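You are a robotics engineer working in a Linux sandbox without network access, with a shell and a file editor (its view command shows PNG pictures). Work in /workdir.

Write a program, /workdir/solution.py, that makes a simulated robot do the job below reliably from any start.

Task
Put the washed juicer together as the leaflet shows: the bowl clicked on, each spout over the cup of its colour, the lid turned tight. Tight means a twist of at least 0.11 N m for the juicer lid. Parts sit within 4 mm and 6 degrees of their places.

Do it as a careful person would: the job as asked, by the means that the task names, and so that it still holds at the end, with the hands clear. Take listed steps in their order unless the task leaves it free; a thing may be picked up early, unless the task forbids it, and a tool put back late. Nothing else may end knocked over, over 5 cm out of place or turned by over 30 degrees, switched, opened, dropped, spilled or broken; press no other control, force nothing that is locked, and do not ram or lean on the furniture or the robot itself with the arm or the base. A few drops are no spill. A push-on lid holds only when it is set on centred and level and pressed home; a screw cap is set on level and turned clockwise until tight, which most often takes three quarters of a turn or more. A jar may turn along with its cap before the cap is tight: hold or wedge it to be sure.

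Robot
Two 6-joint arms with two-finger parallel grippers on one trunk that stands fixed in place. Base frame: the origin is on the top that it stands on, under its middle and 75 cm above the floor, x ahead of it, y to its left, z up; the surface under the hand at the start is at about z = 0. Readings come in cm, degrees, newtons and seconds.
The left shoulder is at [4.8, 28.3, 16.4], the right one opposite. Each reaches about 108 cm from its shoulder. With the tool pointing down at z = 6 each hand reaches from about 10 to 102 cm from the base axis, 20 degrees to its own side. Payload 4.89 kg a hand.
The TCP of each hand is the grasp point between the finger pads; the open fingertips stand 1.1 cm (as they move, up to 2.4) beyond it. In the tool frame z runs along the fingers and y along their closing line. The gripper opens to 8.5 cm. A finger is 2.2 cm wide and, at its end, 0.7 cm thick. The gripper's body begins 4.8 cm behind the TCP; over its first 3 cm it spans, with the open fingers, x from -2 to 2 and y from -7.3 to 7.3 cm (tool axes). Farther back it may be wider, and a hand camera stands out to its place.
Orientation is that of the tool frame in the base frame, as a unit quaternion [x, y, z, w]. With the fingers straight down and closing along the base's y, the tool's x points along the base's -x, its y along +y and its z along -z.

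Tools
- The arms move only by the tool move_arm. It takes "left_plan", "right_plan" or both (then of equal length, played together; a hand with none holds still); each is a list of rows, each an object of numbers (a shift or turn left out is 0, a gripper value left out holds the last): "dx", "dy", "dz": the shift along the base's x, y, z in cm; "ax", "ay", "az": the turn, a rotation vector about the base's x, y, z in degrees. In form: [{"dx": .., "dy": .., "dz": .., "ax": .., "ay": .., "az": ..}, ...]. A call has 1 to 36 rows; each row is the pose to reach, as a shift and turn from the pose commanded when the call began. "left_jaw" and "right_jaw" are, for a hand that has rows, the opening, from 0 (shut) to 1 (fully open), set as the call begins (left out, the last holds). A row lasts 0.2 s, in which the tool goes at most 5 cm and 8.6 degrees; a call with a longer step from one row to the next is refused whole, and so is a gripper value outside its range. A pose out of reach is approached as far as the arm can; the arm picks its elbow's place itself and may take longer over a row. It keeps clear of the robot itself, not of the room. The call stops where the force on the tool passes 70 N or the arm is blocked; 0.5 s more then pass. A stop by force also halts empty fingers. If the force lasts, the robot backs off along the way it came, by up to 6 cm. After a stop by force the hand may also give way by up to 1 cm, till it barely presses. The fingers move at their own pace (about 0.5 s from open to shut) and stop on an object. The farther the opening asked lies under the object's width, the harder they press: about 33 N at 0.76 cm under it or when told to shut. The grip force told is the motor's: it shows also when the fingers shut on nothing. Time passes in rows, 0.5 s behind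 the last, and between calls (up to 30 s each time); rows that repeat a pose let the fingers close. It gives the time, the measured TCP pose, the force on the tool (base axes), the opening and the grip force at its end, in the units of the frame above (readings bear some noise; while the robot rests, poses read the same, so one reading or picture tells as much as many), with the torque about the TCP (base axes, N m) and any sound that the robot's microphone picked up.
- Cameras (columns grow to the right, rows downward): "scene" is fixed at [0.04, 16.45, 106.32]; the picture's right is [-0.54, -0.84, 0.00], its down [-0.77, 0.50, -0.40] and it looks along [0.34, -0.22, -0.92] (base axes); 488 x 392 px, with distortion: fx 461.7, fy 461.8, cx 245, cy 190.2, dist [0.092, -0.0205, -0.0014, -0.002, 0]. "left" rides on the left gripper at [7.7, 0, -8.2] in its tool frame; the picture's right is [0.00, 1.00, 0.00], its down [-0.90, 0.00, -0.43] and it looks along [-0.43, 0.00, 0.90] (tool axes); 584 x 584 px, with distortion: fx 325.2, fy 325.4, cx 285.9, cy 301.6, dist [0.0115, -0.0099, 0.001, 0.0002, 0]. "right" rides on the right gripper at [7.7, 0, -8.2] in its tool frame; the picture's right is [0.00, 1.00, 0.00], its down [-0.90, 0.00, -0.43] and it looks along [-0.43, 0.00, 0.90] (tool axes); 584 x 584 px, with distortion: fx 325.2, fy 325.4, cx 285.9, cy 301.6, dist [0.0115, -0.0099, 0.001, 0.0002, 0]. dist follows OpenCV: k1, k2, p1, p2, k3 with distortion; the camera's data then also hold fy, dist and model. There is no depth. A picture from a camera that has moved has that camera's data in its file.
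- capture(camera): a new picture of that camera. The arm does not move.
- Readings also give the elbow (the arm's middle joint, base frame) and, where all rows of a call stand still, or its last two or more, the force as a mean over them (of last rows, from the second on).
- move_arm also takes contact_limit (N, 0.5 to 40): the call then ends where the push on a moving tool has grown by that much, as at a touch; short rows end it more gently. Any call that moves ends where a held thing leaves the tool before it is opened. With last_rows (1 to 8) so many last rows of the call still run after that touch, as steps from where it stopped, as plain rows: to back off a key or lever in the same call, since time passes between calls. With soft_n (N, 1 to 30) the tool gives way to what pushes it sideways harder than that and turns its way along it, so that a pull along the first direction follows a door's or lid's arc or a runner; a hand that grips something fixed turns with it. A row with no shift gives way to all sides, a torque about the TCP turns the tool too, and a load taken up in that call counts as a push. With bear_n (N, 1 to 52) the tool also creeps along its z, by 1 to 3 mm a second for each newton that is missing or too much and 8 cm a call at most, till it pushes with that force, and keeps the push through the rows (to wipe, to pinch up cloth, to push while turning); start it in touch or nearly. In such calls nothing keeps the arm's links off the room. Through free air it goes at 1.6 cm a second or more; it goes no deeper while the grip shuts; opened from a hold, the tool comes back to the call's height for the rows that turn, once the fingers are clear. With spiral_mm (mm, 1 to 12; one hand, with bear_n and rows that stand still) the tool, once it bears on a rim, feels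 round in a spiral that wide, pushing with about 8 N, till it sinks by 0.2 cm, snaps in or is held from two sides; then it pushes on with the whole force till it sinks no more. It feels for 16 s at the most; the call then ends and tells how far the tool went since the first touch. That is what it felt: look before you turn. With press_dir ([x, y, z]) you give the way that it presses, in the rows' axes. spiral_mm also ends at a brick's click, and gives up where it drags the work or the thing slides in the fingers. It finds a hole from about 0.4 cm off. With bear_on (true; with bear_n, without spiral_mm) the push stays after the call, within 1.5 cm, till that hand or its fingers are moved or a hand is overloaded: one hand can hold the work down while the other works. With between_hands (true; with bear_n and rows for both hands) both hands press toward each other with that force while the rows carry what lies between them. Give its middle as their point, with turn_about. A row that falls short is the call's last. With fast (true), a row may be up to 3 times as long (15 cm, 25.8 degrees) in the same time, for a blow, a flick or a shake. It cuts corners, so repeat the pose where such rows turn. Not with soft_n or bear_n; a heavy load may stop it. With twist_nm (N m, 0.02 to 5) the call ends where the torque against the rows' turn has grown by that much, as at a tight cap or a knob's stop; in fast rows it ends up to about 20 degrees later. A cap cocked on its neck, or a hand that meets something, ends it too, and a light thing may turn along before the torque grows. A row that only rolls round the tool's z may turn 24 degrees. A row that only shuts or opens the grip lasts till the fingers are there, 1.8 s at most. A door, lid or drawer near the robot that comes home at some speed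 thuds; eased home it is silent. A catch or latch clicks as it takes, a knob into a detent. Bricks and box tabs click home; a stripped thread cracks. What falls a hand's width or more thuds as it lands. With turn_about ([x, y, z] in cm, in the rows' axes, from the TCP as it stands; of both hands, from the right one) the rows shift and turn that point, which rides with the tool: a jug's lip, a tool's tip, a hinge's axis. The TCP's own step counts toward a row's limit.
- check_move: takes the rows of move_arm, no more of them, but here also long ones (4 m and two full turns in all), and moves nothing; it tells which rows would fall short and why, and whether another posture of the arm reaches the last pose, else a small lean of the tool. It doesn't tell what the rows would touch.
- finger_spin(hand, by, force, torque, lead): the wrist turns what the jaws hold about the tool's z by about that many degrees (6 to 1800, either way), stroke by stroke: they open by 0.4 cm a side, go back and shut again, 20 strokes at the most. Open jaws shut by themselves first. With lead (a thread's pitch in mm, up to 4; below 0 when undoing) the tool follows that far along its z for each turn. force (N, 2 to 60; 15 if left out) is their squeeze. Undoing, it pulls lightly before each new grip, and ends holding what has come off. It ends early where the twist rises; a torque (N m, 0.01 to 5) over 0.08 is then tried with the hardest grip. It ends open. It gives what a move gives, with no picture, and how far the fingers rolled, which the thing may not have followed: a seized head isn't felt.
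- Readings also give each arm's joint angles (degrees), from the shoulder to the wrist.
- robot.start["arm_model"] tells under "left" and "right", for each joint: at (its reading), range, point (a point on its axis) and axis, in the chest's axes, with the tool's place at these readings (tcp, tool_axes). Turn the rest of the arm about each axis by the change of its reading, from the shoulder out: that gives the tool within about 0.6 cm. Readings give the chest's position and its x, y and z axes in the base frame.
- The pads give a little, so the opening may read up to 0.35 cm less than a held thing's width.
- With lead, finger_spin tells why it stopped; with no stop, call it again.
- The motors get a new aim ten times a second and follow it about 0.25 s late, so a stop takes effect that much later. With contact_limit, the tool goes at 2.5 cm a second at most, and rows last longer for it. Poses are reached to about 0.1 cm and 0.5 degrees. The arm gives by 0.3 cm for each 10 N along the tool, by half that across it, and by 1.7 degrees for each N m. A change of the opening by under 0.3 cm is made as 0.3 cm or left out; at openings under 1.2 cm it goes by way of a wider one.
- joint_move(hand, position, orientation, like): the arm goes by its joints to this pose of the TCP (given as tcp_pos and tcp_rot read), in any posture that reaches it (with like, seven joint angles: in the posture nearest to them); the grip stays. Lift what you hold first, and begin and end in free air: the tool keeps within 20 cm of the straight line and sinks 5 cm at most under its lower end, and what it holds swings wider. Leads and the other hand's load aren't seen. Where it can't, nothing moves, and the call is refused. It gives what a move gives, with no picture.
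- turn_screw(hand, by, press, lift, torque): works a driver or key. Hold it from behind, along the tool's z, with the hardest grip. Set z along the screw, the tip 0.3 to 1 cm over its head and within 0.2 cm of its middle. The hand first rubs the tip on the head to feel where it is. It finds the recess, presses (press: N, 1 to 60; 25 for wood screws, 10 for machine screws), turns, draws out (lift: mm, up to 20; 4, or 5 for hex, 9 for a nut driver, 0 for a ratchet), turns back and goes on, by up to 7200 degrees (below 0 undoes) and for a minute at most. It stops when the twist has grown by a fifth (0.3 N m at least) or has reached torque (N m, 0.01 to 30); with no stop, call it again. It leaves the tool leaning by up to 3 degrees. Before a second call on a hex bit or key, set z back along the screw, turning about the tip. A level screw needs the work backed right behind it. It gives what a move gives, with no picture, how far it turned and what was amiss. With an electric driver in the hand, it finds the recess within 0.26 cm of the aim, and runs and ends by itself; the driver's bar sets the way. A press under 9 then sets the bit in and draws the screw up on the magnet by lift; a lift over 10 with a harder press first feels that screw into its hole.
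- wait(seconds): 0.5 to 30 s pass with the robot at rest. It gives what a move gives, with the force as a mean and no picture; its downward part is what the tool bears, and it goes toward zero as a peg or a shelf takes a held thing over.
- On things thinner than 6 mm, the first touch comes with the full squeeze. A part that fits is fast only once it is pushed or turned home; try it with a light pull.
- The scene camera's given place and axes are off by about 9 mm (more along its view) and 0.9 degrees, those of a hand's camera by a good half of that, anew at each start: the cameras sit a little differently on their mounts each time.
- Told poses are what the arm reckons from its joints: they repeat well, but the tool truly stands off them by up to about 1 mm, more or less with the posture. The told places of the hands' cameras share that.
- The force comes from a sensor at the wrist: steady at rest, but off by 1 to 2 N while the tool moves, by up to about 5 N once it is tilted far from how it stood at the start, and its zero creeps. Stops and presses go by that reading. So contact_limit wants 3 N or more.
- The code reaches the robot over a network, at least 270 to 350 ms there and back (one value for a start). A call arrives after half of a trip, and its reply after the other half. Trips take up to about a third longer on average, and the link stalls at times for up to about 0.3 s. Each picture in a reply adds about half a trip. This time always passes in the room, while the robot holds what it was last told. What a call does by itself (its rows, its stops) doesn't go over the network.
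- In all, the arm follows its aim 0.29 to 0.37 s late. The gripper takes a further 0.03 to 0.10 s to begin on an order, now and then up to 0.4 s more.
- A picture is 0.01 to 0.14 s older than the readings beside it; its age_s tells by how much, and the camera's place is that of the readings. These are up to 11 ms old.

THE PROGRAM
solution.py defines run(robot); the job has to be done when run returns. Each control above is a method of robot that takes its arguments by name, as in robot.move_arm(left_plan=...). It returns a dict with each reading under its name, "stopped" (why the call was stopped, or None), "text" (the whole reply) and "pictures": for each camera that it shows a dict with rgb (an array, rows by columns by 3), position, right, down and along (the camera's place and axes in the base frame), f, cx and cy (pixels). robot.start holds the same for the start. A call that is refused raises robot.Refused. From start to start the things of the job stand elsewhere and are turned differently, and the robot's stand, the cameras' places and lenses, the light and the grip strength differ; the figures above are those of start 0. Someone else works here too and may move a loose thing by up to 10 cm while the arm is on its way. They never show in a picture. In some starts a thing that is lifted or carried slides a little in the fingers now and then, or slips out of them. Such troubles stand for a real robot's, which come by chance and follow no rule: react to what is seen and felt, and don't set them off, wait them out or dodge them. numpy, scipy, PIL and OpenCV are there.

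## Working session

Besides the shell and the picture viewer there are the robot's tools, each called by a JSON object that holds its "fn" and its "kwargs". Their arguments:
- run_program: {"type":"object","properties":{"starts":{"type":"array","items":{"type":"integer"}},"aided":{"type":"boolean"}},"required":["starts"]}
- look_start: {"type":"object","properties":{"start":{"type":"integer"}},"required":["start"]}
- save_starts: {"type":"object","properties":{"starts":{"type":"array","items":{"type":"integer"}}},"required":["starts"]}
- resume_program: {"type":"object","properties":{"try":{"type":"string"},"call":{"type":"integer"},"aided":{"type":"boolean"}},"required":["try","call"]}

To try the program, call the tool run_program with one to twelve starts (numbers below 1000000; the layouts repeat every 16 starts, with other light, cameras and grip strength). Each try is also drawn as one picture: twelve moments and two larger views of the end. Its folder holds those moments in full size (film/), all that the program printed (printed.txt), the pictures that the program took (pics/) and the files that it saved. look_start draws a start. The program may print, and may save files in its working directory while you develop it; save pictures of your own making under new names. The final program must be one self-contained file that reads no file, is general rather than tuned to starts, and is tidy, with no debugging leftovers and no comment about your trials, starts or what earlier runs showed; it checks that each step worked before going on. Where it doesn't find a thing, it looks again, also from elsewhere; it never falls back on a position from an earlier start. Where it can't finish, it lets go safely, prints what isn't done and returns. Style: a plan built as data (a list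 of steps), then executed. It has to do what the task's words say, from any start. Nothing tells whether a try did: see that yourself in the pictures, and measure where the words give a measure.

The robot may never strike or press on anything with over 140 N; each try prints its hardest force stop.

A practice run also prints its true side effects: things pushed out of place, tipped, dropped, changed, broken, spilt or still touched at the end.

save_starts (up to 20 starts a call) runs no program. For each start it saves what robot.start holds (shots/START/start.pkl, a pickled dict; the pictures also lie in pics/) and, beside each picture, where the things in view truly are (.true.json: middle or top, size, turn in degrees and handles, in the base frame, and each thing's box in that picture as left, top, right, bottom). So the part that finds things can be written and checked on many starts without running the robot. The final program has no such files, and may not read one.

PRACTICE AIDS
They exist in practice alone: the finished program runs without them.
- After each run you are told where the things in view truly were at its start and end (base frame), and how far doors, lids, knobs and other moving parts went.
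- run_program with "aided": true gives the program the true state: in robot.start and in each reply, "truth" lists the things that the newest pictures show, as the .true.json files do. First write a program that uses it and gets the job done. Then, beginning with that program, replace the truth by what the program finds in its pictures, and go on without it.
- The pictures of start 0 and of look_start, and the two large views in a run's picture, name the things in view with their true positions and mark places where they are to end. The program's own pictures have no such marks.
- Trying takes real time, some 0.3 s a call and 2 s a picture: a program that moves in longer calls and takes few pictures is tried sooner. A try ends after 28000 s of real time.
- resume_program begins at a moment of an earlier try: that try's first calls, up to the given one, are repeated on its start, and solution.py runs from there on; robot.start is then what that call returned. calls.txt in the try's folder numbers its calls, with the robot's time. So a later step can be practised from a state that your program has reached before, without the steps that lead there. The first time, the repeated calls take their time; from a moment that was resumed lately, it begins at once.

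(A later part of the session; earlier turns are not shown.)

{"fn": "run_program", "kwargs": {"starts": [134,141,142,143,144,145,146,147,148,149,150,151], "aided": false}}

```text
start 134: the program ran to its end; ended at 524 s after 282 calls; force stops 0; side effects: none; picture: runs/036_start134/film.png
truly, at the start (base frame, cm): juicer base middle [38.2, 12.3, 5.5], turned 162.0 degrees; juice cup middle [26.9, -3.5, 3.0], turned 74.0 degrees; pulp cup middle [40.8, -29.1, 3.4], turned -90.0 degrees; juice sieve middle [32.6, -28.4, 1.4], turned 77.0 degrees; hopper middle [22.5, 46.2, 2.1], turned 76.0 degrees; strainer basket middle [20.4, -27.4, 4.1], turned -90.0 degrees; auger middle [27.3, 29.9, 4.1], turned -90.0 degrees; pusher middle [18.3, 31.4, 4.4], turned -90.0 degrees; juicing bowl middle [39.2, 44.5, 4.2], turned -10.0 degrees; juicer lid middle [38.1, -14.8, 4.2], turned -90.0 degrees; teal tray middle [29.8, 37.4, 0.6], turned -90.0 degrees; square bowl middle [49.7, 62.7, 17.1], turned -78.0 degrees; juicer leaflet middle [56.8, -21.6, 13.3], turned -90.0 degrees; blue tray middle [29.8, -20.6, 0.6], turned -90.0 degrees; square bowl middle [58.6, 44.2, 2.2], turned -107.0 degrees
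truly, at the end (base frame, cm): juicer base middle [38.2, 12.3, 5.5], turned 162.0 degrees; juice cup middle [28.8, 15.4, 3.7], turned 71.0 degrees; juice sieve middle [28.8, 15.4, 6.8], turned 73.0 degrees; hopper middle [38.2, 12.2, 22.5], turned 72.0 degrees; pusher middle [38.2, 12.3, 21.4], turned -65.0 degrees; juicing bowl middle [38.1, 12.3, 11.8], turned 162.0 degrees; juicer lid middle [38.2, 12.3, 18.5], turned 83.0 degrees; square bowl middle [49.7, 62.7, 17.1], turned -78.0 degrees; teal tray middle [29.8, 37.4, 0.6], turned -90.0 degrees; juicer leaflet middle [56.8, -21.6, 13.3], turned -90.0 degrees; blue tray middle [29.8, -20.6, 0.6], turned -90.0 degrees; square bowl middle [58.6, 44.2, 2.2], turned -107.0 degrees; wire rack middle [54.8, 69.9, 8.6], turned -90.0 degrees
The juicer is put together.

start 141: the program ran to its end; ended at 566 s after 295 calls; force stops 0; side effects: none; picture: runs/036_start141/film.png
truly, at the start (base frame, cm): juicer base middle [33.9, -2.3, 5.5], turned -33.0 degrees; juice cup middle [22.3, -21.1, 3.4], turned 115.0 degrees; pulp cup middle [44.0, -40.2, 3.4], turned 97.0 degrees; juice sieve middle [36.6, -37.6, 1.4], turned -90.0 degrees; hopper middle [28.0, 33.8, 2.1], turned -137.0 degrees; strainer basket middle [23.6, -38.1, 4.1], turned -94.0 degrees; auger middle [32.3, 19.9, 4.1], turned -90.0 degrees; pusher middle [23.3, 21.4, 4.4], turned -90.0 degrees; juicing bowl middle [43.3, 27.3, 4.2], turned -90.0 degrees; juicer lid middle [43.1, -24.8, 4.2], turned -90.0 degrees; square bowl middle [52.9, 51.4, 17.1], turned -77.0 degrees; juicer leaflet middle [61.8, -31.6, 13.3], turned -90.0 degrees; square bowl middle [62.7, 32.4, 2.2], turned -84.0 degrees; teal tray middle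 [34.8, 27.4, 0.6], turned -90.0 degrees; wire rack middle [57.9, 58.6, 8.6], turned -89.0 degrees; blue tray middle [34.8, -30.6, 0.6], turned -90.0 degrees
truly, at the end (base frame, cm): juicer base middle [33.9, -2.3, 5.5], turned -33.0 degrees; juice cup middle [42.2, -7.6, 3.7], turned 97.0 degrees; pulp cup middle [25.8, 3.0, 3.7], turned 79.0 degrees; juice sieve middle [42.2, -7.6, 6.8], turned -93.0 degrees; hopper middle [33.9, -2.3, 22.5], turned -138.0 degrees; pusher middle [33.9, -2.4, 21.4], turned -93.0 degrees; juicing bowl middle [34.0, -2.3, 11.8], turned -34.0 degrees; juicer lid middle [33.9, -2.3, 18.5], turned 86.0 degrees; square bowl middle [52.9, 51.4, 17.1], turned -77.0 degrees; blue tray middle [34.8, -30.6, 0.6], turned -90.0 degrees; teal tray middle [34.8, 27.4, 0.6], turned -90.0 degrees; wire rack middle [57.9, 58.6, 8.6], turned -89.0 degrees; juicer leaflet middle [61.8, -31.6, 13.3], turned -90.0 degrees
Trouble: the strainer basket is not where it was.
The juicer is put together.

start 142: the program ran to its end; ended at 549 s after 293 calls; force stops 0; side effects: none; picture: runs/036_start142/film.png
truly, at the start (base frame, cm): juicer base middle [35.2, -2.7, 5.5], turned 2.0 degrees; juice cup middle [29.4, -21.2, 3.4], turned 43.0 degrees; pulp cup middle [45.8, -34.1, 3.4], turned -90.0 degrees; juice sieve middle [36.6, -32.6, 1.4], turned -90.0 degrees; hopper middle [23.1, 42.2, 2.1], turned -87.0 degrees; strainer basket middle [25.4, -32.4, 4.1], turned -90.0 degrees; auger middle [32.3, 24.9, 4.1], turned -90.0 degrees; pusher middle [23.3, 26.4, 4.4], turned -90.0 degrees; juicing bowl middle [43.3, 32.3, 4.2], turned -90.0 degrees; juicer lid middle [43.1, -19.8, 4.2], turned -90.0 degrees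; square bowl middle [47.3, 57.1, 17.1], turned -72.0 degrees; square bowl middle [54.9, 70.7, 17.1], turned -75.0 degrees; wire rack middle [51.6, 64.9, 8.6], turned -84.0 degrees; square bowl middle [45.4, 70.0, 17.2], turned -90.0 degrees; juicer leaflet middle [61.8, -26.6, 13.3], turned -90.0 degrees; square bowl middle [65.9, 40.4, 2.2], turned -89.0 degrees
truly, at the end (base frame, cm): juicer base middle [35.2, -2.7, 5.5], turned 2.0 degrees; juice cup middle [45.0, -2.3, 3.7], turned 30.0 degrees; pulp cup middle [25.4, -3.1, 3.7], turned -88.0 degrees; juice sieve middle [45.0, -2.3, 6.8], turned -88.0 degrees; hopper middle [35.2, -2.7, 22.5], turned -90.0 degrees; pusher middle [35.2, -2.7, 21.4], turned -88.0 degrees; juicing bowl middle [35.2, -2.7, 11.8], turned 2.0 degrees; juicer lid middle [35.2, -2.7, 18.5], turned 92.0 degrees; square bowl middle [47.3, 57.1, 17.1], turned -72.0 degrees; square bowl middle [45.4, 70.0, 17.2], turned -90.0 degrees; teal tray middle [34.8, 32.4, 0.6], turned -90.0 degrees; wire rack middle [51.6, 64.9, 8.6], turned -84.0 degrees; blue tray middle [34.8, -25.6, 0.6], turned -90.0 degrees; square bowl middle [54.9, 70.7, 17.1], turned -75.0 degrees; juicer leaflet middle [61.8, -26.6, 13.3], turned -90.0 degrees
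The juicer is put together.

start 143: the program ran to its end; ended at 544 s after 302 calls; force stops 0; side effects: none; picture: runs/036_start143/film.png
truly, at the start (base frame, cm): juicer base middle [25.7, 0.8, 5.5], turned 179.0 degrees; juice cup middle [25.8, -16.4, 3.4], turned 40.0 degrees; pulp cup middle [40.8, -34.1, 3.4], turned -90.0 degrees; juice sieve middle [31.6, -32.6, 1.4], turned -90.0 degrees; hopper middle [23.6, 37.9, 2.1], turned -89.0 degrees; strainer basket middle [19.8, -34.2, 4.1], turned 13.0 degrees; auger middle [27.1, 25.4, 4.1], turned -90.0 degrees; pusher middle [18.1, 27.0, 4.4], turned -90.0 degrees; juicing bowl middle [39.5, 38.2, 4.2], turned 15.0 degrees; juicer lid middle [38.1, -19.8, 4.2], turned -90.0 degrees; square bowl middle [47.7, 58.0, 17.1], turned -75.0 degrees; square bowl middle [56.1, 71.1, 17.1], turned -79.0 degrees; wire rack middle [52.5, 65.4, 8.6], turned -88.0 degrees; square bowl middle [46.6, 71.0, 17.2], turned -93.0 degrees; square bowl middle [60.3, 39.0, 2.2], turned -86.0 degrees; juicer leaflet middle [56.8, -26.2, 13.3], turned -91.0 degrees
truly, at the end (base frame, cm): juicer base middle [25.7, 0.8, 5.5], turned 179.0 degrees; juice cup middle [16.0, 1.1, 3.7], turned 39.0 degrees; pulp cup middle [35.5, 0.7, 3.7], turned -91.0 degrees; juice sieve middle [16.0, 1.1, 6.8], turned -91.0 degrees; hopper middle [25.8, 0.8, 22.5], turned -137.0 degrees; pusher middle [25.8, 0.9, 21.4], turned -61.0 degrees; juicing bowl middle [25.7, 0.8, 11.8], turned 179.0 degrees; juicer lid middle [25.7, 0.8, 18.5], turned 89.0 degrees; teal tray middle [29.7, 32.9, 0.6], turned -90.0 degrees; juicer leaflet middle [56.8, -26.2, 13.3], turned -91.0 degrees; blue tray middle [29.8,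 -25.6, 0.6], turned -90.0 degrees; wire rack middle [52.5, 65.4, 8.6], turned -88.0 degrees; square bowl middle [60.3, 39.0, 2.2], turned -86.0 degrees
The juicer is put together.

start 144: the program ran to its end; ended at 533 s after 280 calls; force stops 0; side effects: none; picture: runs/036_start144/film.png
truly, at the start (base frame, cm): juicer base middle [33.4, -4.0, 5.5], turned 9.0 degrees; juice cup middle [26.4, -24.6, 3.4], turned 61.0 degrees; pulp cup middle [45.8, -39.1, 3.4], turned -90.0 degrees; juice sieve middle [36.6, -37.6, 1.4], turned -90.0 degrees; hopper middle [30.3, 32.1, 2.1], turned -15.0 degrees; strainer basket middle [24.3, -38.7, 4.1], turned 40.0 degrees; auger middle [32.4, 20.6, 4.1], turned -93.0 degrees; pusher middle [23.4, 22.5, 4.4], turned -93.0 degrees; juicing bowl middle [43.7, 27.6, 4.2], turned -93.0 degrees; juicer lid middle [43.1, -24.8, 4.2], turned -90.0 degrees; square bowl middle [54.1, 52.7, 17.1], turned -78.0 degrees; wire rack middle [59.2, 59.9, 8.6], turned -90.0 degrees; square bowl middle [63.1, 65.4, 17.1], turned -81.0 degrees; square bowl middle [53.6, 65.7, 17.2], turned -96.0 degrees; juicer leaflet middle [61.8, -29.7, 13.3], turned -90.0 degrees; square bowl middle [62.8, 35.2, 2.2], turned -113.0 degrees
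truly, at the end (base frame, cm): juicer base middle [33.5, -4.0, 5.5], turned 9.0 degrees; juice cup middle [43.2, -2.3, 3.7], turned 54.0 degrees; pulp cup middle [23.8, -5.5, 3.7], turned -100.0 degrees; juice sieve middle [43.2, -2.3, 6.8], turned -95.0 degrees; hopper middle [33.4, -3.9, 22.5], turned -21.0 degrees; pusher middle [33.5, -3.9, 21.4], turned -98.0 degrees; juicing bowl middle [33.5, -3.9, 11.8], turned 9.0 degrees; juicer lid middle [33.5, -4.0, 18.5], turned 84.0 degrees; square bowl middle [54.1, 52.7, 17.1], turned -78.0 degrees; square bowl middle [53.6, 65.7, 17.2], turned -96.0 degrees; blue tray middle [34.8, -30.6, 0.6], turned -90.0 degrees; teal tray middle [35.2, 28.0, 0.6], turned -93.0 degrees; wire rack middle [59.2, 59.9, 8.6], turned -90.0 degrees; juicer leaflet middle [61.8, -29.7, 13.3], turned -90.0 degrees; square bowl middle [63.1, 65.4, 17.1], turned -81.0 degrees
The juicer is put together.

start 145: the program ran to its end; ended at 528 s after 280 calls; force stops 0; side effects: none; picture: runs/036_start145/film.png
truly, at the start (base frame, cm): juicer base middle [38.1, 1.5, 5.5], turned -161.0 degrees; juice cup middle [31.2, -25.1, 3.4], turned 98.0 degrees; pulp cup middle [45.8, -39.1, 3.4], turned -90.0 degrees; juice sieve middle [36.0, -39.7, 1.4], turned 135.0 degrees; hopper middle [23.0, 32.9, 2.1], turned 70.0 degrees; strainer basket middle [25.4, -37.4, 4.1], turned -90.0 degrees; auger middle [32.3, 19.9, 4.1], turned -90.0 degrees; pusher middle [23.3, 21.4, 4.4], turned -90.0 degrees; juicing bowl middle [45.3, 30.6, 4.2], turned 75.0 degrees; juicer lid middle [43.1, -24.8, 4.2], turned -90.0 degrees; square bowl middle [54.0, 52.4, 17.1], turned -80.0 degrees; wire rack middle [59.3,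 59.4, 8.6], turned -92.0 degrees; square bowl middle [63.4, 64.8, 17.1], turned -83.0 degrees; square bowl middle [63.5, 35.0, 2.2], turned -72.0 degrees; square bowl middle [53.9, 65.4, 17.2], turned -98.0 degrees; juicer leaflet middle [61.6, -32.2, 13.3], turned -91.0 degrees
truly, at the end (base frame, cm): juicer base middle [38.1, 1.5, 5.5], turned -161.0 degrees; juice cup middle [28.9, -1.7, 3.7], turned 105.0 degrees; pulp cup middle [47.4, 4.6, 3.7], turned -82.0 degrees; juice sieve middle [28.9, -1.7, 6.8], turned 138.0 degrees; hopper middle [38.1, 1.6, 22.5], turned 46.0 degrees; pusher middle [38.1, 1.6, 21.4], turned -86.0 degrees; juicing bowl middle [38.1, 1.5, 11.8], turned -161.0 degrees; juicer lid middle [38.1, 1.5, 18.5], turned 94.0 degrees; square bowl middle [54.0, 52.4, 17.1], turned -80.0 degrees; square bowl middle [53.9, 65.4, 17.2], turned -98.0 degrees; blue tray middle [34.8, -30.6, 0.6], turned -90.0 degrees; teal tray middle [34.8, 27.4, 0.6], turned -90.0 degrees; wire rack middle [59.3, 59.4, 8.6], turned -92.0 degrees; juicer leaflet middle [61.6, -32.2, 13.3], turned -91.0 degrees; square bowl middle [63.4, 64.8, 17.1], turned -83.0 degrees
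The juicer is put together.

start 146: the program ran to its end; ended at 543 s after 300 calls; force stops 0; side effects: none; picture: runs/036_start146/film.png
truly, at the start (base frame, cm): juicer base middle [25.1, 4.1, 5.5], turned -34.0 degrees; juice cup middle [25.9, -19.2, 3.4], turned 21.0 degrees; pulp cup middle [40.5, -31.3, 3.4], turned 88.0 degrees; juice sieve middle [31.6, -32.6, 1.4], turned -90.0 degrees; hopper middle [26.2, 37.4, 2.1], turned 69.0 degrees; strainer basket middle [20.4, -32.4, 4.1], turned -90.0 degrees; auger middle [27.9, 25.0, 4.1], turned -91.0 degrees; juicing bowl middle [39.0, 32.3, 4.2], turned -91.0 degrees; juicer lid middle [38.1, -19.8, 4.2], turned -90.0 degrees; square bowl middle [50.0, 57.1, 17.1], turned -78.0 degrees; square bowl middle [49.5, 70.1, 17.2], turned -96.0 degrees; wire rack middle [55.0, 64.4, 8.6], turned -90.0 degrees; square bowl middle [59.0, 69.8, 17.1], turned -81.0 degrees; square bowl middle [58.3, 40.8, 2.2], turned -88.0 degrees; juicer leaflet middle [56.8, -26.6, 13.3], turned -90.0 degrees; teal tray middle [30.5, 32.5, 0.6], turned -91.0 degrees
truly, at the end (base frame, cm): juicer base middle [25.1, 4.1, 5.5], turned -35.0 degrees; juice cup middle [33.2, -1.4, 3.7], turned 1.0 degrees; pulp cup middle [17.1, 9.8, 3.7], turned 68.0 degrees; juice sieve middle [33.2, -1.3, 6.8], turned -112.0 degrees; hopper middle [25.2, 4.2, 22.5], turned 36.0 degrees; pusher middle [25.1, 4.2, 21.4], turned -140.0 degrees; juicing bowl middle [25.2, 4.1, 11.8], turned -34.0 degrees; juicer lid middle [25.1, 4.1, 18.5], turned 85.0 degrees; teal tray middle [30.5, 32.5, 0.6], turned -91.0 degrees; juicer leaflet middle [56.8, -26.6, 13.3], turned -90.0 degrees; blue tray middle [29.8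, -25.6, 0.6], turned -90.0 degrees; wire rack middle [55.0, 64.4, 8.6], turned -90.0 degrees; square bowl middle [58.3, 40.8, 2.2], turned -88.0 degrees
Trouble: the sieve is not where it was.
The juicer is put together.

start 147: the program ran to its end; ended at 568 s after 306 calls; force stops 0; side effects: none; picture: runs/036_start147/film.png
truly, at the start (base frame, cm): juicer base middle [39.5, -0.6, 5.5], turned -180.0 degrees; juice cup middle [29.6, -22.3, 3.4], turned 51.0 degrees; pulp cup middle [45.4, -39.4, 3.4], turned -92.0 degrees; juice sieve middle [36.3, -37.7, 1.4], turned -92.0 degrees; hopper middle [22.2, 35.2, 2.1], turned -82.0 degrees; strainer basket middle [25.4, -35.8, 4.1], turned 84.0 degrees; auger middle [31.7, 20.3, 4.1], turned -91.0 degrees; pusher middle [22.8, 22.0, 4.4], turned -91.0 degrees; juicing bowl middle [42.8, 27.6, 4.2], turned -91.0 degrees; juicer lid middle [43.2, -25.1, 4.2], turned -92.0 degrees; square bowl middle [52.8, 53.1, 17.1], turned -81.0 degrees; square bowl middle [61.2, 31.5, 2.2], turned -100.0 degrees; juicer leaflet middle [61.8, -31.6, 13.3], turned -90.0 degrees; teal tray middle [34.3, 27.8, 0.6], turned -91.0 degrees; wire rack middle [58.3, 60.0, 8.6], turned -93.0 degrees; blue tray middle [34.7, -30.6, 0.6], turned -92.0 degrees
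truly, at the end (base frame, cm): juicer base middle [39.5, -0.6, 5.5], turned -180.0 degrees; juice cup middle [29.7, -0.5, 3.7], turned 50.0 degrees; pulp cup middle [49.3, -0.6, 3.7], turned -92.0 degrees; juice sieve middle [29.8, -0.5, 6.8], turned -92.0 degrees; hopper middle [39.4, -0.7, 22.5], turned -83.0 degrees; pusher middle [39.5, -0.6, 21.4], turned -97.0 degrees; juicing bowl middle [39.4, -0.6, 11.8], turned 180.0 degrees; juicer lid middle [39.5, -0.6, 18.5], turned 88.0 degrees; square bowl middle [52.8, 53.1, 17.1], turned -81.0 degrees; blue tray middle [34.7, -30.6, 0.6], turned -92.0 degrees; teal tray middle [34.3, 27.8, 0.6], turned -91.0 degrees; wire rack middle [58.3, 60.0, 8.6], turned -93.0 degrees; juicer leaflet middle [61.8, -31.6, 13.3], turned -90.0 degrees
Trouble: lifting the strainer basket was stopped in row 11 (right hand): the held thing left the tool.
The juicer is put together.

start 148: the program ran to its end; ended at 644 s after 334 calls; force stops 0; side effects: none; picture: runs/036_start148/film.png
truly, at the start (base frame, cm): juicer base middle [42.5, -2.9, 5.5], turned -11.0 degrees; juice cup middle [31.6, -25.2, 3.4], turned 79.0 degrees; pulp cup middle [45.1, -44.1, 3.4], turned -92.0 degrees; juice sieve middle [36.4, -41.3, 1.4], turned -26.0 degrees; hopper middle [27.1, 32.0, 2.1], turned -113.0 degrees; strainer basket middle [24.8, -41.8, 4.1], turned -92.0 degrees; auger middle [32.3, 14.9, 4.1], turned -90.0 degrees; pusher middle [23.3, 16.4, 4.4], turned -90.0 degrees; juicing bowl middle [43.3, 22.4, 4.2], turned -90.0 degrees; juicer lid middle [42.8, -29.7, 4.2], turned -92.0 degrees; square bowl middle [53.3, 46.7, 17.1], turned -79.0 degrees; square bowl middle [62.1, 26.3, 2.2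], turned -108.0 degrees; wire rack middle [58.6, 53.8, 8.6], turned -91.0 degrees; square bowl middle [62.6, 59.2, 17.1], turned -83.0 degrees; square bowl middle [53.1, 59.7, 17.2], turned -97.0 degrees; juicer leaflet middle [61.8, -36.6, 13.3], turned -90.0 degrees
truly, at the end (base frame, cm): juicer base middle [34.2, -3.9, 5.5], turned -9.0 degrees; juice cup middle [43.9, -5.6, 3.7], turned 84.0 degrees; pulp cup middle [24.6, -2.4, 3.7], turned -86.0 degrees; juice sieve middle [43.9, -5.7, 6.8], turned -20.0 degrees; hopper middle [34.3, -3.9, 22.5], turned -107.0 degrees; pusher middle [34.3, -4.0, 21.4], turned -77.0 degrees; juicing bowl middle [34.3, -3.9, 11.8], turned -10.0 degrees; juicer lid middle [34.2, -3.9, 18.5], turned 94.0 degrees; square bowl middle [53.3, 46.7, 17.1], turned -79.0 degrees; square bowl middle [53.1, 59.7, 17.2], turned -97.0 degrees; blue tray middle [34.4, -35.3, 0.6], turned -92.0 degrees; wire rack middle [58.6, 53.8, 8.6], turned -91.0 degrees; square bowl middle [62.6, 59.2, 17.1], turned -83.0 degrees; juicer leaflet middle [61.8, -36.6, 13.3], turned -90.0 degrees; teal tray middle [34.8, 22.4, 0.6], turned -90.0 degrees
Trouble: lifting the strainer basket was stopped in row 8 (right hand): the held thing left the tool.
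Trouble: lifting the auger was stopped in row 8 (left hand): the held thing left the tool.
The juicer is put together.

start 149: the program ran to its end; ended at 538 s after 285 calls; force stops 0; side effects: none; picture: runs/036_start149/film.png
truly, at the start (base frame, cm): juicer base middle [27.7, 8.9, 5.5], turned 177.0 degrees; juice cup middle [19.3, -3.7, 3.0], turned 175.0 degrees; pulp cup middle [41.4, -26.8, 3.4], turned -116.0 degrees; juice sieve middle [31.6, -27.6, 1.4], turned -90.0 degrees; hopper middle [24.7, 44.3, 2.1], turned 1.0 degrees; strainer basket middle [20.4, -27.4, 4.1], turned -90.0 degrees; auger middle [27.3, 29.9, 4.1], turned -90.0 degrees; pusher middle [18.3, 31.4, 4.4], turned -90.0 degrees; juicing bowl middle [38.3, 37.3, 4.2], turned -90.0 degrees; juicer lid middle [38.1, -14.8, 4.2], turned -90.0 degrees; square bowl middle [47.6, 61.9, 17.1], turned -79.0 degrees; wire rack middle [52.8, 69.0, 8.6], turned -91.0 degrees; square bowl middle [47.4, 74.9, 17.2], turned -97.0 degrees; square bowl middle [57.4, 39.4, 2.2], turned -114.0 degrees; square bowl middle [56.9, 74.3, 17.1], turned -83.0 degrees; teal tray middle [29.8, 37.4, 0.6], turned -90.0 degrees
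truly, at the end (base frame, cm): juicer base middle [27.7, 8.9, 5.5], turned 177.0 degrees; juice cup middle [18.0, 9.5, 3.7], turned 172.0 degrees; juice sieve middle [18.0, 9.6, 6.8], turned -94.0 degrees; hopper middle [27.7, 8.9, 22.5], turned -4.0 degrees; pusher middle [27.7, 8.9, 21.4], turned -64.0 degrees; juicing bowl middle [27.7, 8.9, 11.8], turned 176.0 degrees; juicer lid middle [27.7, 8.9, 18.5], turned 86.0 degrees; teal tray middle [29.8, 37.4, 0.6], turned -90.0 degrees; juicer leaflet middle [56.6, -22.3, 13.3], turned -90.0 degrees; blue tray middle [29.8, -20.6, 0.6], turned -90.0 degrees; wire rack middle [52.8, 69.0, 8.6], turned -91.0 degrees; square bowl middle [57.4, 39.4, 2.2], turned -114.0 degrees
The juicer is put together.

start 150: the program ran to its end; ended at 539 s after 283 calls; force stops 0; side effects: none; picture: runs/036_start150/film.png
truly, at the start (base frame, cm): juicer base middle [38.2, 12.3, 5.5], turned 162.0 degrees; juice cup middle [26.9, -3.5, 3.0], turned 74.0 degrees; pulp cup middle [40.8, -29.1, 3.4], turned -90.0 degrees; juice sieve middle [32.6, -28.4, 1.4], turned 76.0 degrees; hopper middle [22.5, 46.2, 2.1], turned 76.0 degrees; strainer basket middle [20.4, -27.4, 4.1], turned -90.0 degrees; auger middle [27.3, 29.9, 4.1], turned -90.0 degrees; pusher middle [18.3, 31.4, 4.4], turned -90.0 degrees; juicing bowl middle [39.3, 44.5, 4.2], turned -10.0 degrees; juicer lid middle [38.1, -14.8, 4.2], turned -90.0 degrees; teal tray middle [29.8, 37.4, 0.6], turned -90.0 degrees; juicer leaflet middle [56.8, -21.6, 13.3], turned -90.0 degrees; blue tray middle [29.8, -20.6, 0.6], turned -90.0 degrees; square bowl middle [49.7, 62.7, 17.1], turned -78.0 degrees
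truly, at the end (base frame, cm): juicer base middle [38.2, 12.3, 5.5], turned 162.0 degrees; juice cup middle [28.9, 15.2, 3.7], turned 72.0 degrees; pulp cup middle [47.6, 9.3, 3.7], turned -92.0 degrees; juice sieve middle [28.9, 15.2, 6.8], turned 73.0 degrees; hopper middle [38.2, 12.3, 22.5], turned 71.0 degrees; pusher middle [38.2, 12.2, 21.4], turned -63.0 degrees; juicing bowl middle [38.2, 12.3, 11.8], turned 162.0 degrees; juicer lid middle [38.2, 12.3, 18.5], turned 87.0 degrees; teal tray middle [29.8, 37.4, 0.6], turned -90.0 degrees; juicer leaflet middle [56.8, -21.6, 13.3], turned -90.0 degrees; blue tray middle [29.8, -20.6, 0.6], turned -90.0 degrees; square bowl middle [49.2, 75.7, 17.2], turned -96.0 degrees; square bowl middle [58.6, 44.2, 2.2], turned -107.0 degrees; wire rack middle [54.8, 69.9, 8.6], turned -90.0 degrees
The juicer is put together.

start 151: the program ran to its end; ended at 537 s after 280 calls; force stops 0; side effects: none; picture: runs/036_start151/film.png
truly, at the start (base frame, cm): juicer base middle [33.7, 3.5, 5.5], turned -159.0 degrees; juice cup middle [29.9, -18.6, 3.4], turned -53.0 degrees; pulp cup middle [45.8, -34.1, 3.4], turned -90.0 degrees; juice sieve middle [36.6, -32.6, 1.4], turned -90.0 degrees; hopper middle [25.8, 39.2, 2.1], turned -90.0 degrees; strainer basket middle [25.4, -32.4, 4.1], turned -90.0 degrees; auger middle [32.3, 24.9, 4.1], turned -90.0 degrees; pusher middle [23.3, 26.4, 4.4], turned -90.0 degrees; juicing bowl middle [43.3, 32.3, 4.2], turned -90.0 degrees; juicer lid middle [43.1, -19.8, 4.2], turned -90.0 degrees; square bowl middle [52.8, 58.4, 17.1], turned -79.0 degrees; wire rack middle [58.0, 65.5, 8.6], turned -91.0 degrees; square bowl middle [63.9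, 40.2, 2.2], turned -109.0 degrees; square bowl middle [62.0, 70.9, 17.1], turned -82.0 degrees; square bowl middle [52.5, 71.4, 17.2], turned -97.0 degrees; juicer leaflet middle [61.5, -30.0, 13.3], turned -90.0 degrees
truly, at the end (base frame, cm): juicer base middle [33.7, 3.5, 5.5], turned -159.0 degrees; juice cup middle [24.6, 0.0, 3.7], turned -48.0 degrees; pulp cup middle [42.8, 7.0, 3.7], turned -84.0 degrees; juice sieve middle [24.6, 0.0, 6.8], turned -84.0 degrees; hopper middle [33.7, 3.5, 22.5], turned -129.0 degrees; pusher middle [33.7, 3.5, 21.4], turned -84.0 degrees; juicing bowl middle [33.7, 3.5, 11.8], turned -159.0 degrees; juicer lid middle [33.7, 3.5, 18.5], turned 95.0 degrees; square bowl middle [52.8, 58.4, 17.1], turned -79.0 degrees; teal tray middle [34.8, 32.4, 0.6], turned -90.0 degrees; blue tray middle [34.8, -25.6, 0.6], turned -90.0 degrees; juicer leaflet middle [61.5, -30.0, 13.3], turned -90.0 degrees; wire rack middle [58.0, 65.5, 8.6], turned -91.0 degrees
The juicer is put together.
```

```bash
cd /workdir; cmp solution.py /tmp/final_v3.py && echo same; wc -l solution.py; ls runs | tail -14; ls runs/036_start134 runs/036_start149 | head -40
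```

```text
same
1201 solution.py
035_start5
035_start8
036_start134
036_start141
036_start142
036_start143
036_start144
036_start145
036_start146
036_start147
036_start148
036_start149
036_start150
036_start151
runs/036_start134:
calls.txt
film
film.png
pics
printed.txt
solution.py

runs/036_start149:
calls.txt
film
film.png
pics
printed.txt
solution.py
```

View /workdir/runs/036_start134/film.png

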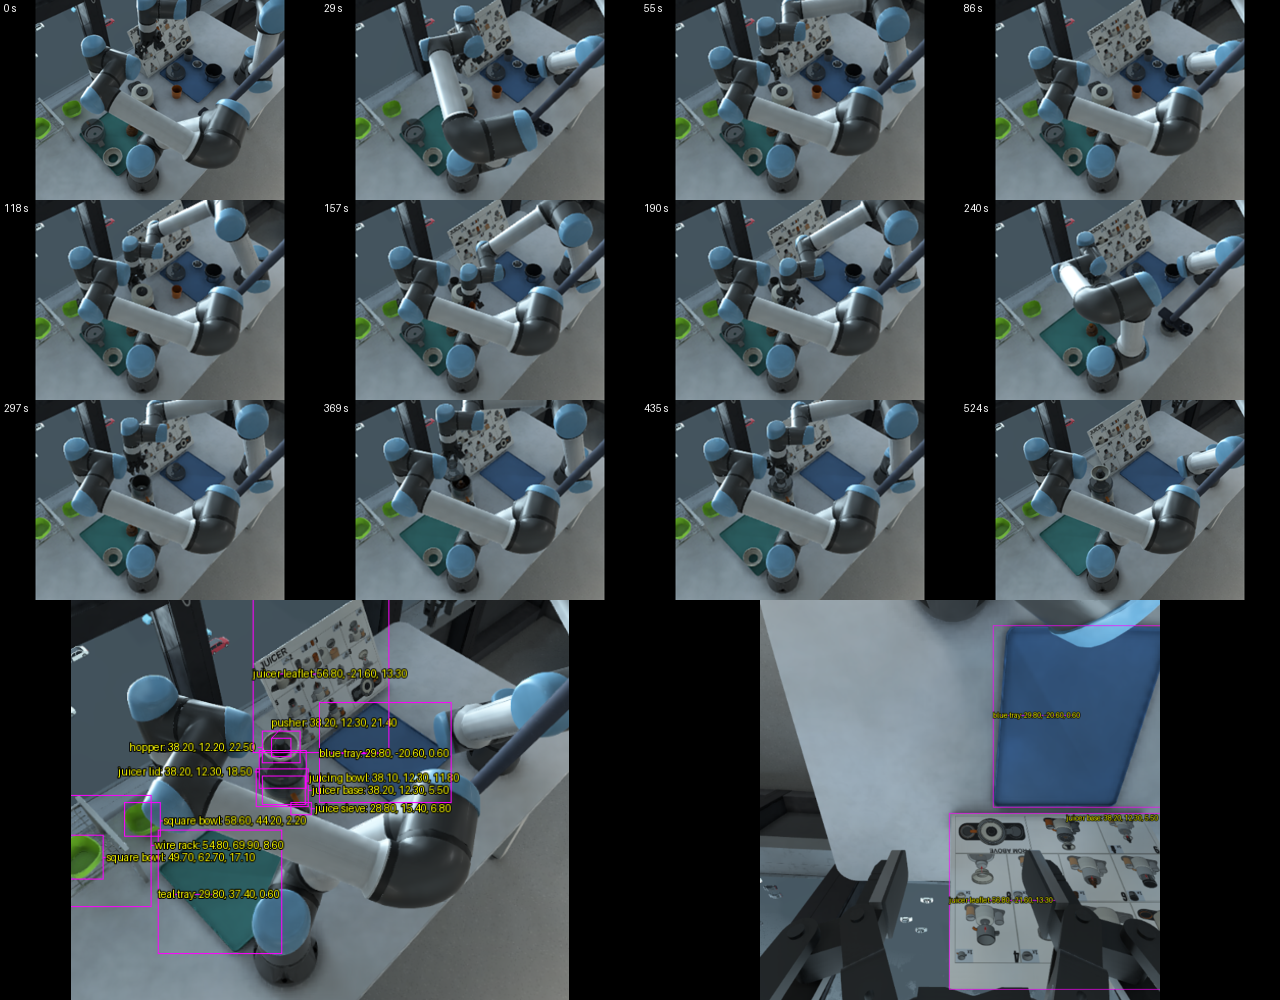

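View /workdir/runs/036_start149/film.png

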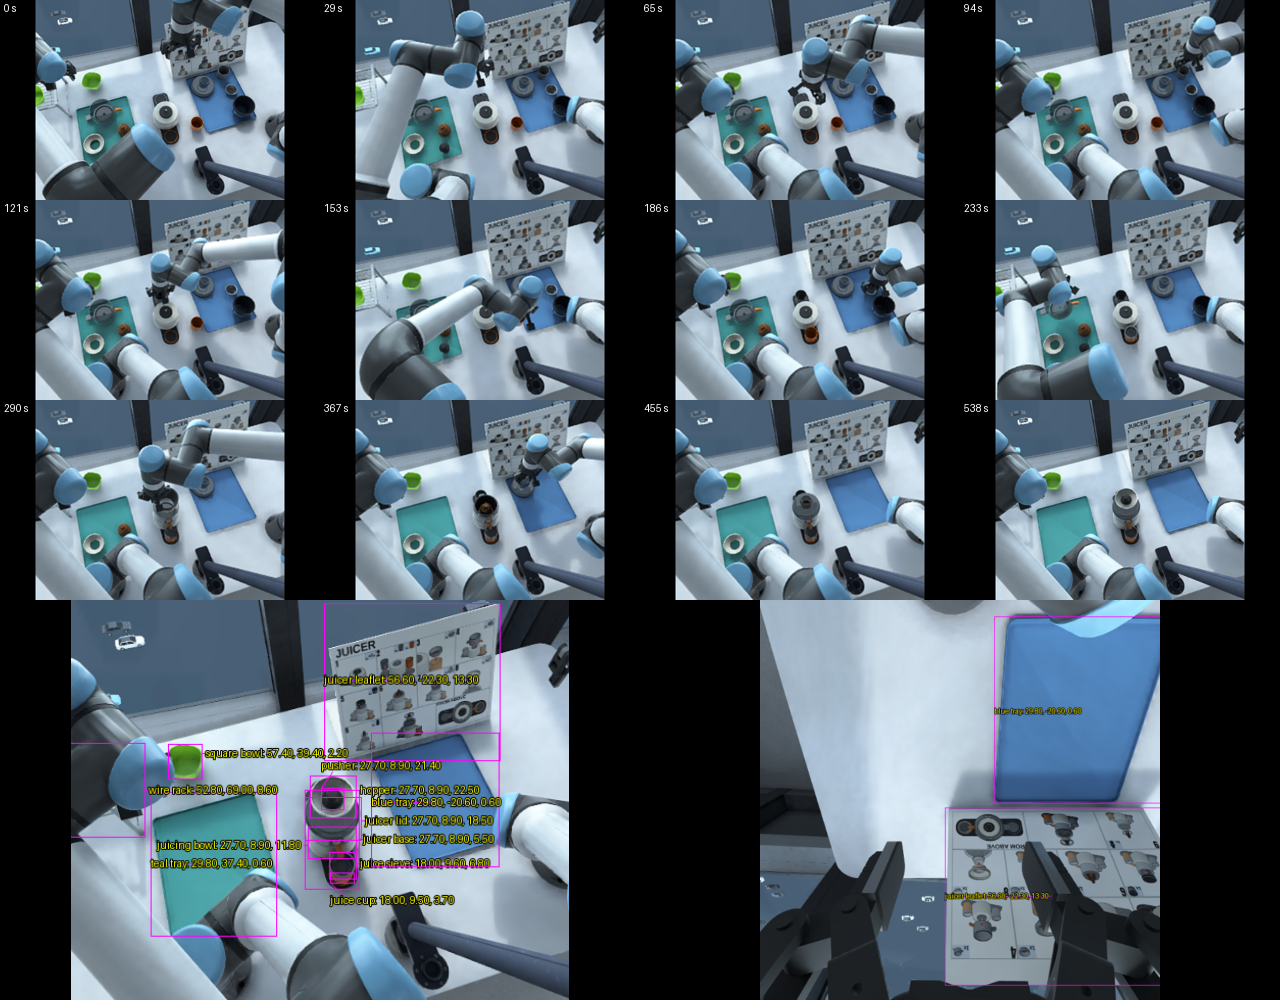

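```bash
cd /workdir; cat runs/036_start134/printed.txt; echo ------; cat runs/036_start149/printed.txt; ls runs/036_start134/film runs/036_start134/pics | head -100
```

```text
The juicer is put together.
------
The juicer is put together.
runs/036_start134/film:
00_0s.png
01_29s.png
02_55s.png
03_86s.png
04_118s.png
05_157s.png
06_190s.png
07_240s.png
08_297s.png
09_369s.png
10_435s.png
11_524s.png

runs/036_start134/pics:
000_left.json
000_left.png
000_right.json
000_right.png
000_scene.json
000_scene.png
004_left.json
004_left.png
006_left.json
006_left.png
009_left.json
009_left.png
011_left.json
011_left.png
014_left.json
014_left.png
016_left.json
016_left.png
019_left.json
019_left.png
021_left.json
021_left.png
024_left.json
024_left.png
026_left.json
026_left.png
029_right.json
029_right.png
031_right.json
031_right.png
034_right.json
034_right.png
036_right.json
036_right.png
039_right.json
039_right.png
041_right.json
041_right.png
044_right.json
044_right.png
046_right.json
046_right.png
049_right.json
049_right.png
051_right.json
051_right.png
056_right.json
056_right.png
060_right.json
060_right.png
066_right.json
066_right.png
069_right.json
069_right.png
071_right.json
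071_right.png
079_right.json
079_right.png
083_right.json
083_right.png
087_right.json
087_right.png
093_right.json
093_right.png
095_right.json
095_right.png
097_right.json
097_right.png
104_right.json
104_right.png
109_right.json
109_right.png
112_right.json
112_right.png
118_right.json
118_right.png
120_right.json
120_right.png
123_right.json
123_right.png
130_right.json
130_right.png
135_left.json
135_left.png
139_left.json
```

```bash
cd /workdir; python3 - <<'E'
import glob, numpy as np
from PIL import Image, ImageDraw
rows=[]
for s in ('134','149'):
    fs=sorted(f for f in glob.glob(f'runs/036_start{s}/pics/*.png') if 'scene' not in f)
    print(s,len(fs),[f.split('/')[-1][:-4] for f in fs[-26:]])
    pick=fs[-26:]
    pick=[pick[i] for i in (0,3,6,9,12,15,18,21,24,25)]
    ims=[]
    for f in pick:
        im=Image.open(f).convert('RGB').resize((300,300)); ImageDraw.Draw(im).text((4,4),s+' '+f.split('/')[-1],fill=(255,255,0)); ims.append(np.array(im))
    rows.append(np.hstack(ims[:5])); rows.append(np.hstack(ims[5:]))
Image.fromarray(np.vstack(rows)).save('/tmp/pulp_check.png')
E
```

```text
134 78 ['186_right', '191_left', '194_left', '200_left', '202_left', '204_left', '212_left', '218_right', '221_right', '226_right', '229_right', '231_right', '237_right', '270_right', '275_left', '278_left', '281_left', '284_left', '286_left', '292_left', '299_left', '303_left', '308_left', '310_left', '312_left', '320_left']
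149 78 ['188_right', '194_left', '197_left', '203_left', '205_left', '207_left', '215_left', '220_right', '223_right', '229_right', '231_right', '233_right', '240_right', '273_right', '280_left', '283_left', '286_left', '288_left', '290_left', '297_left', '304_left', '307_left', '313_left', '315_left', '317_left', '325_left']
```

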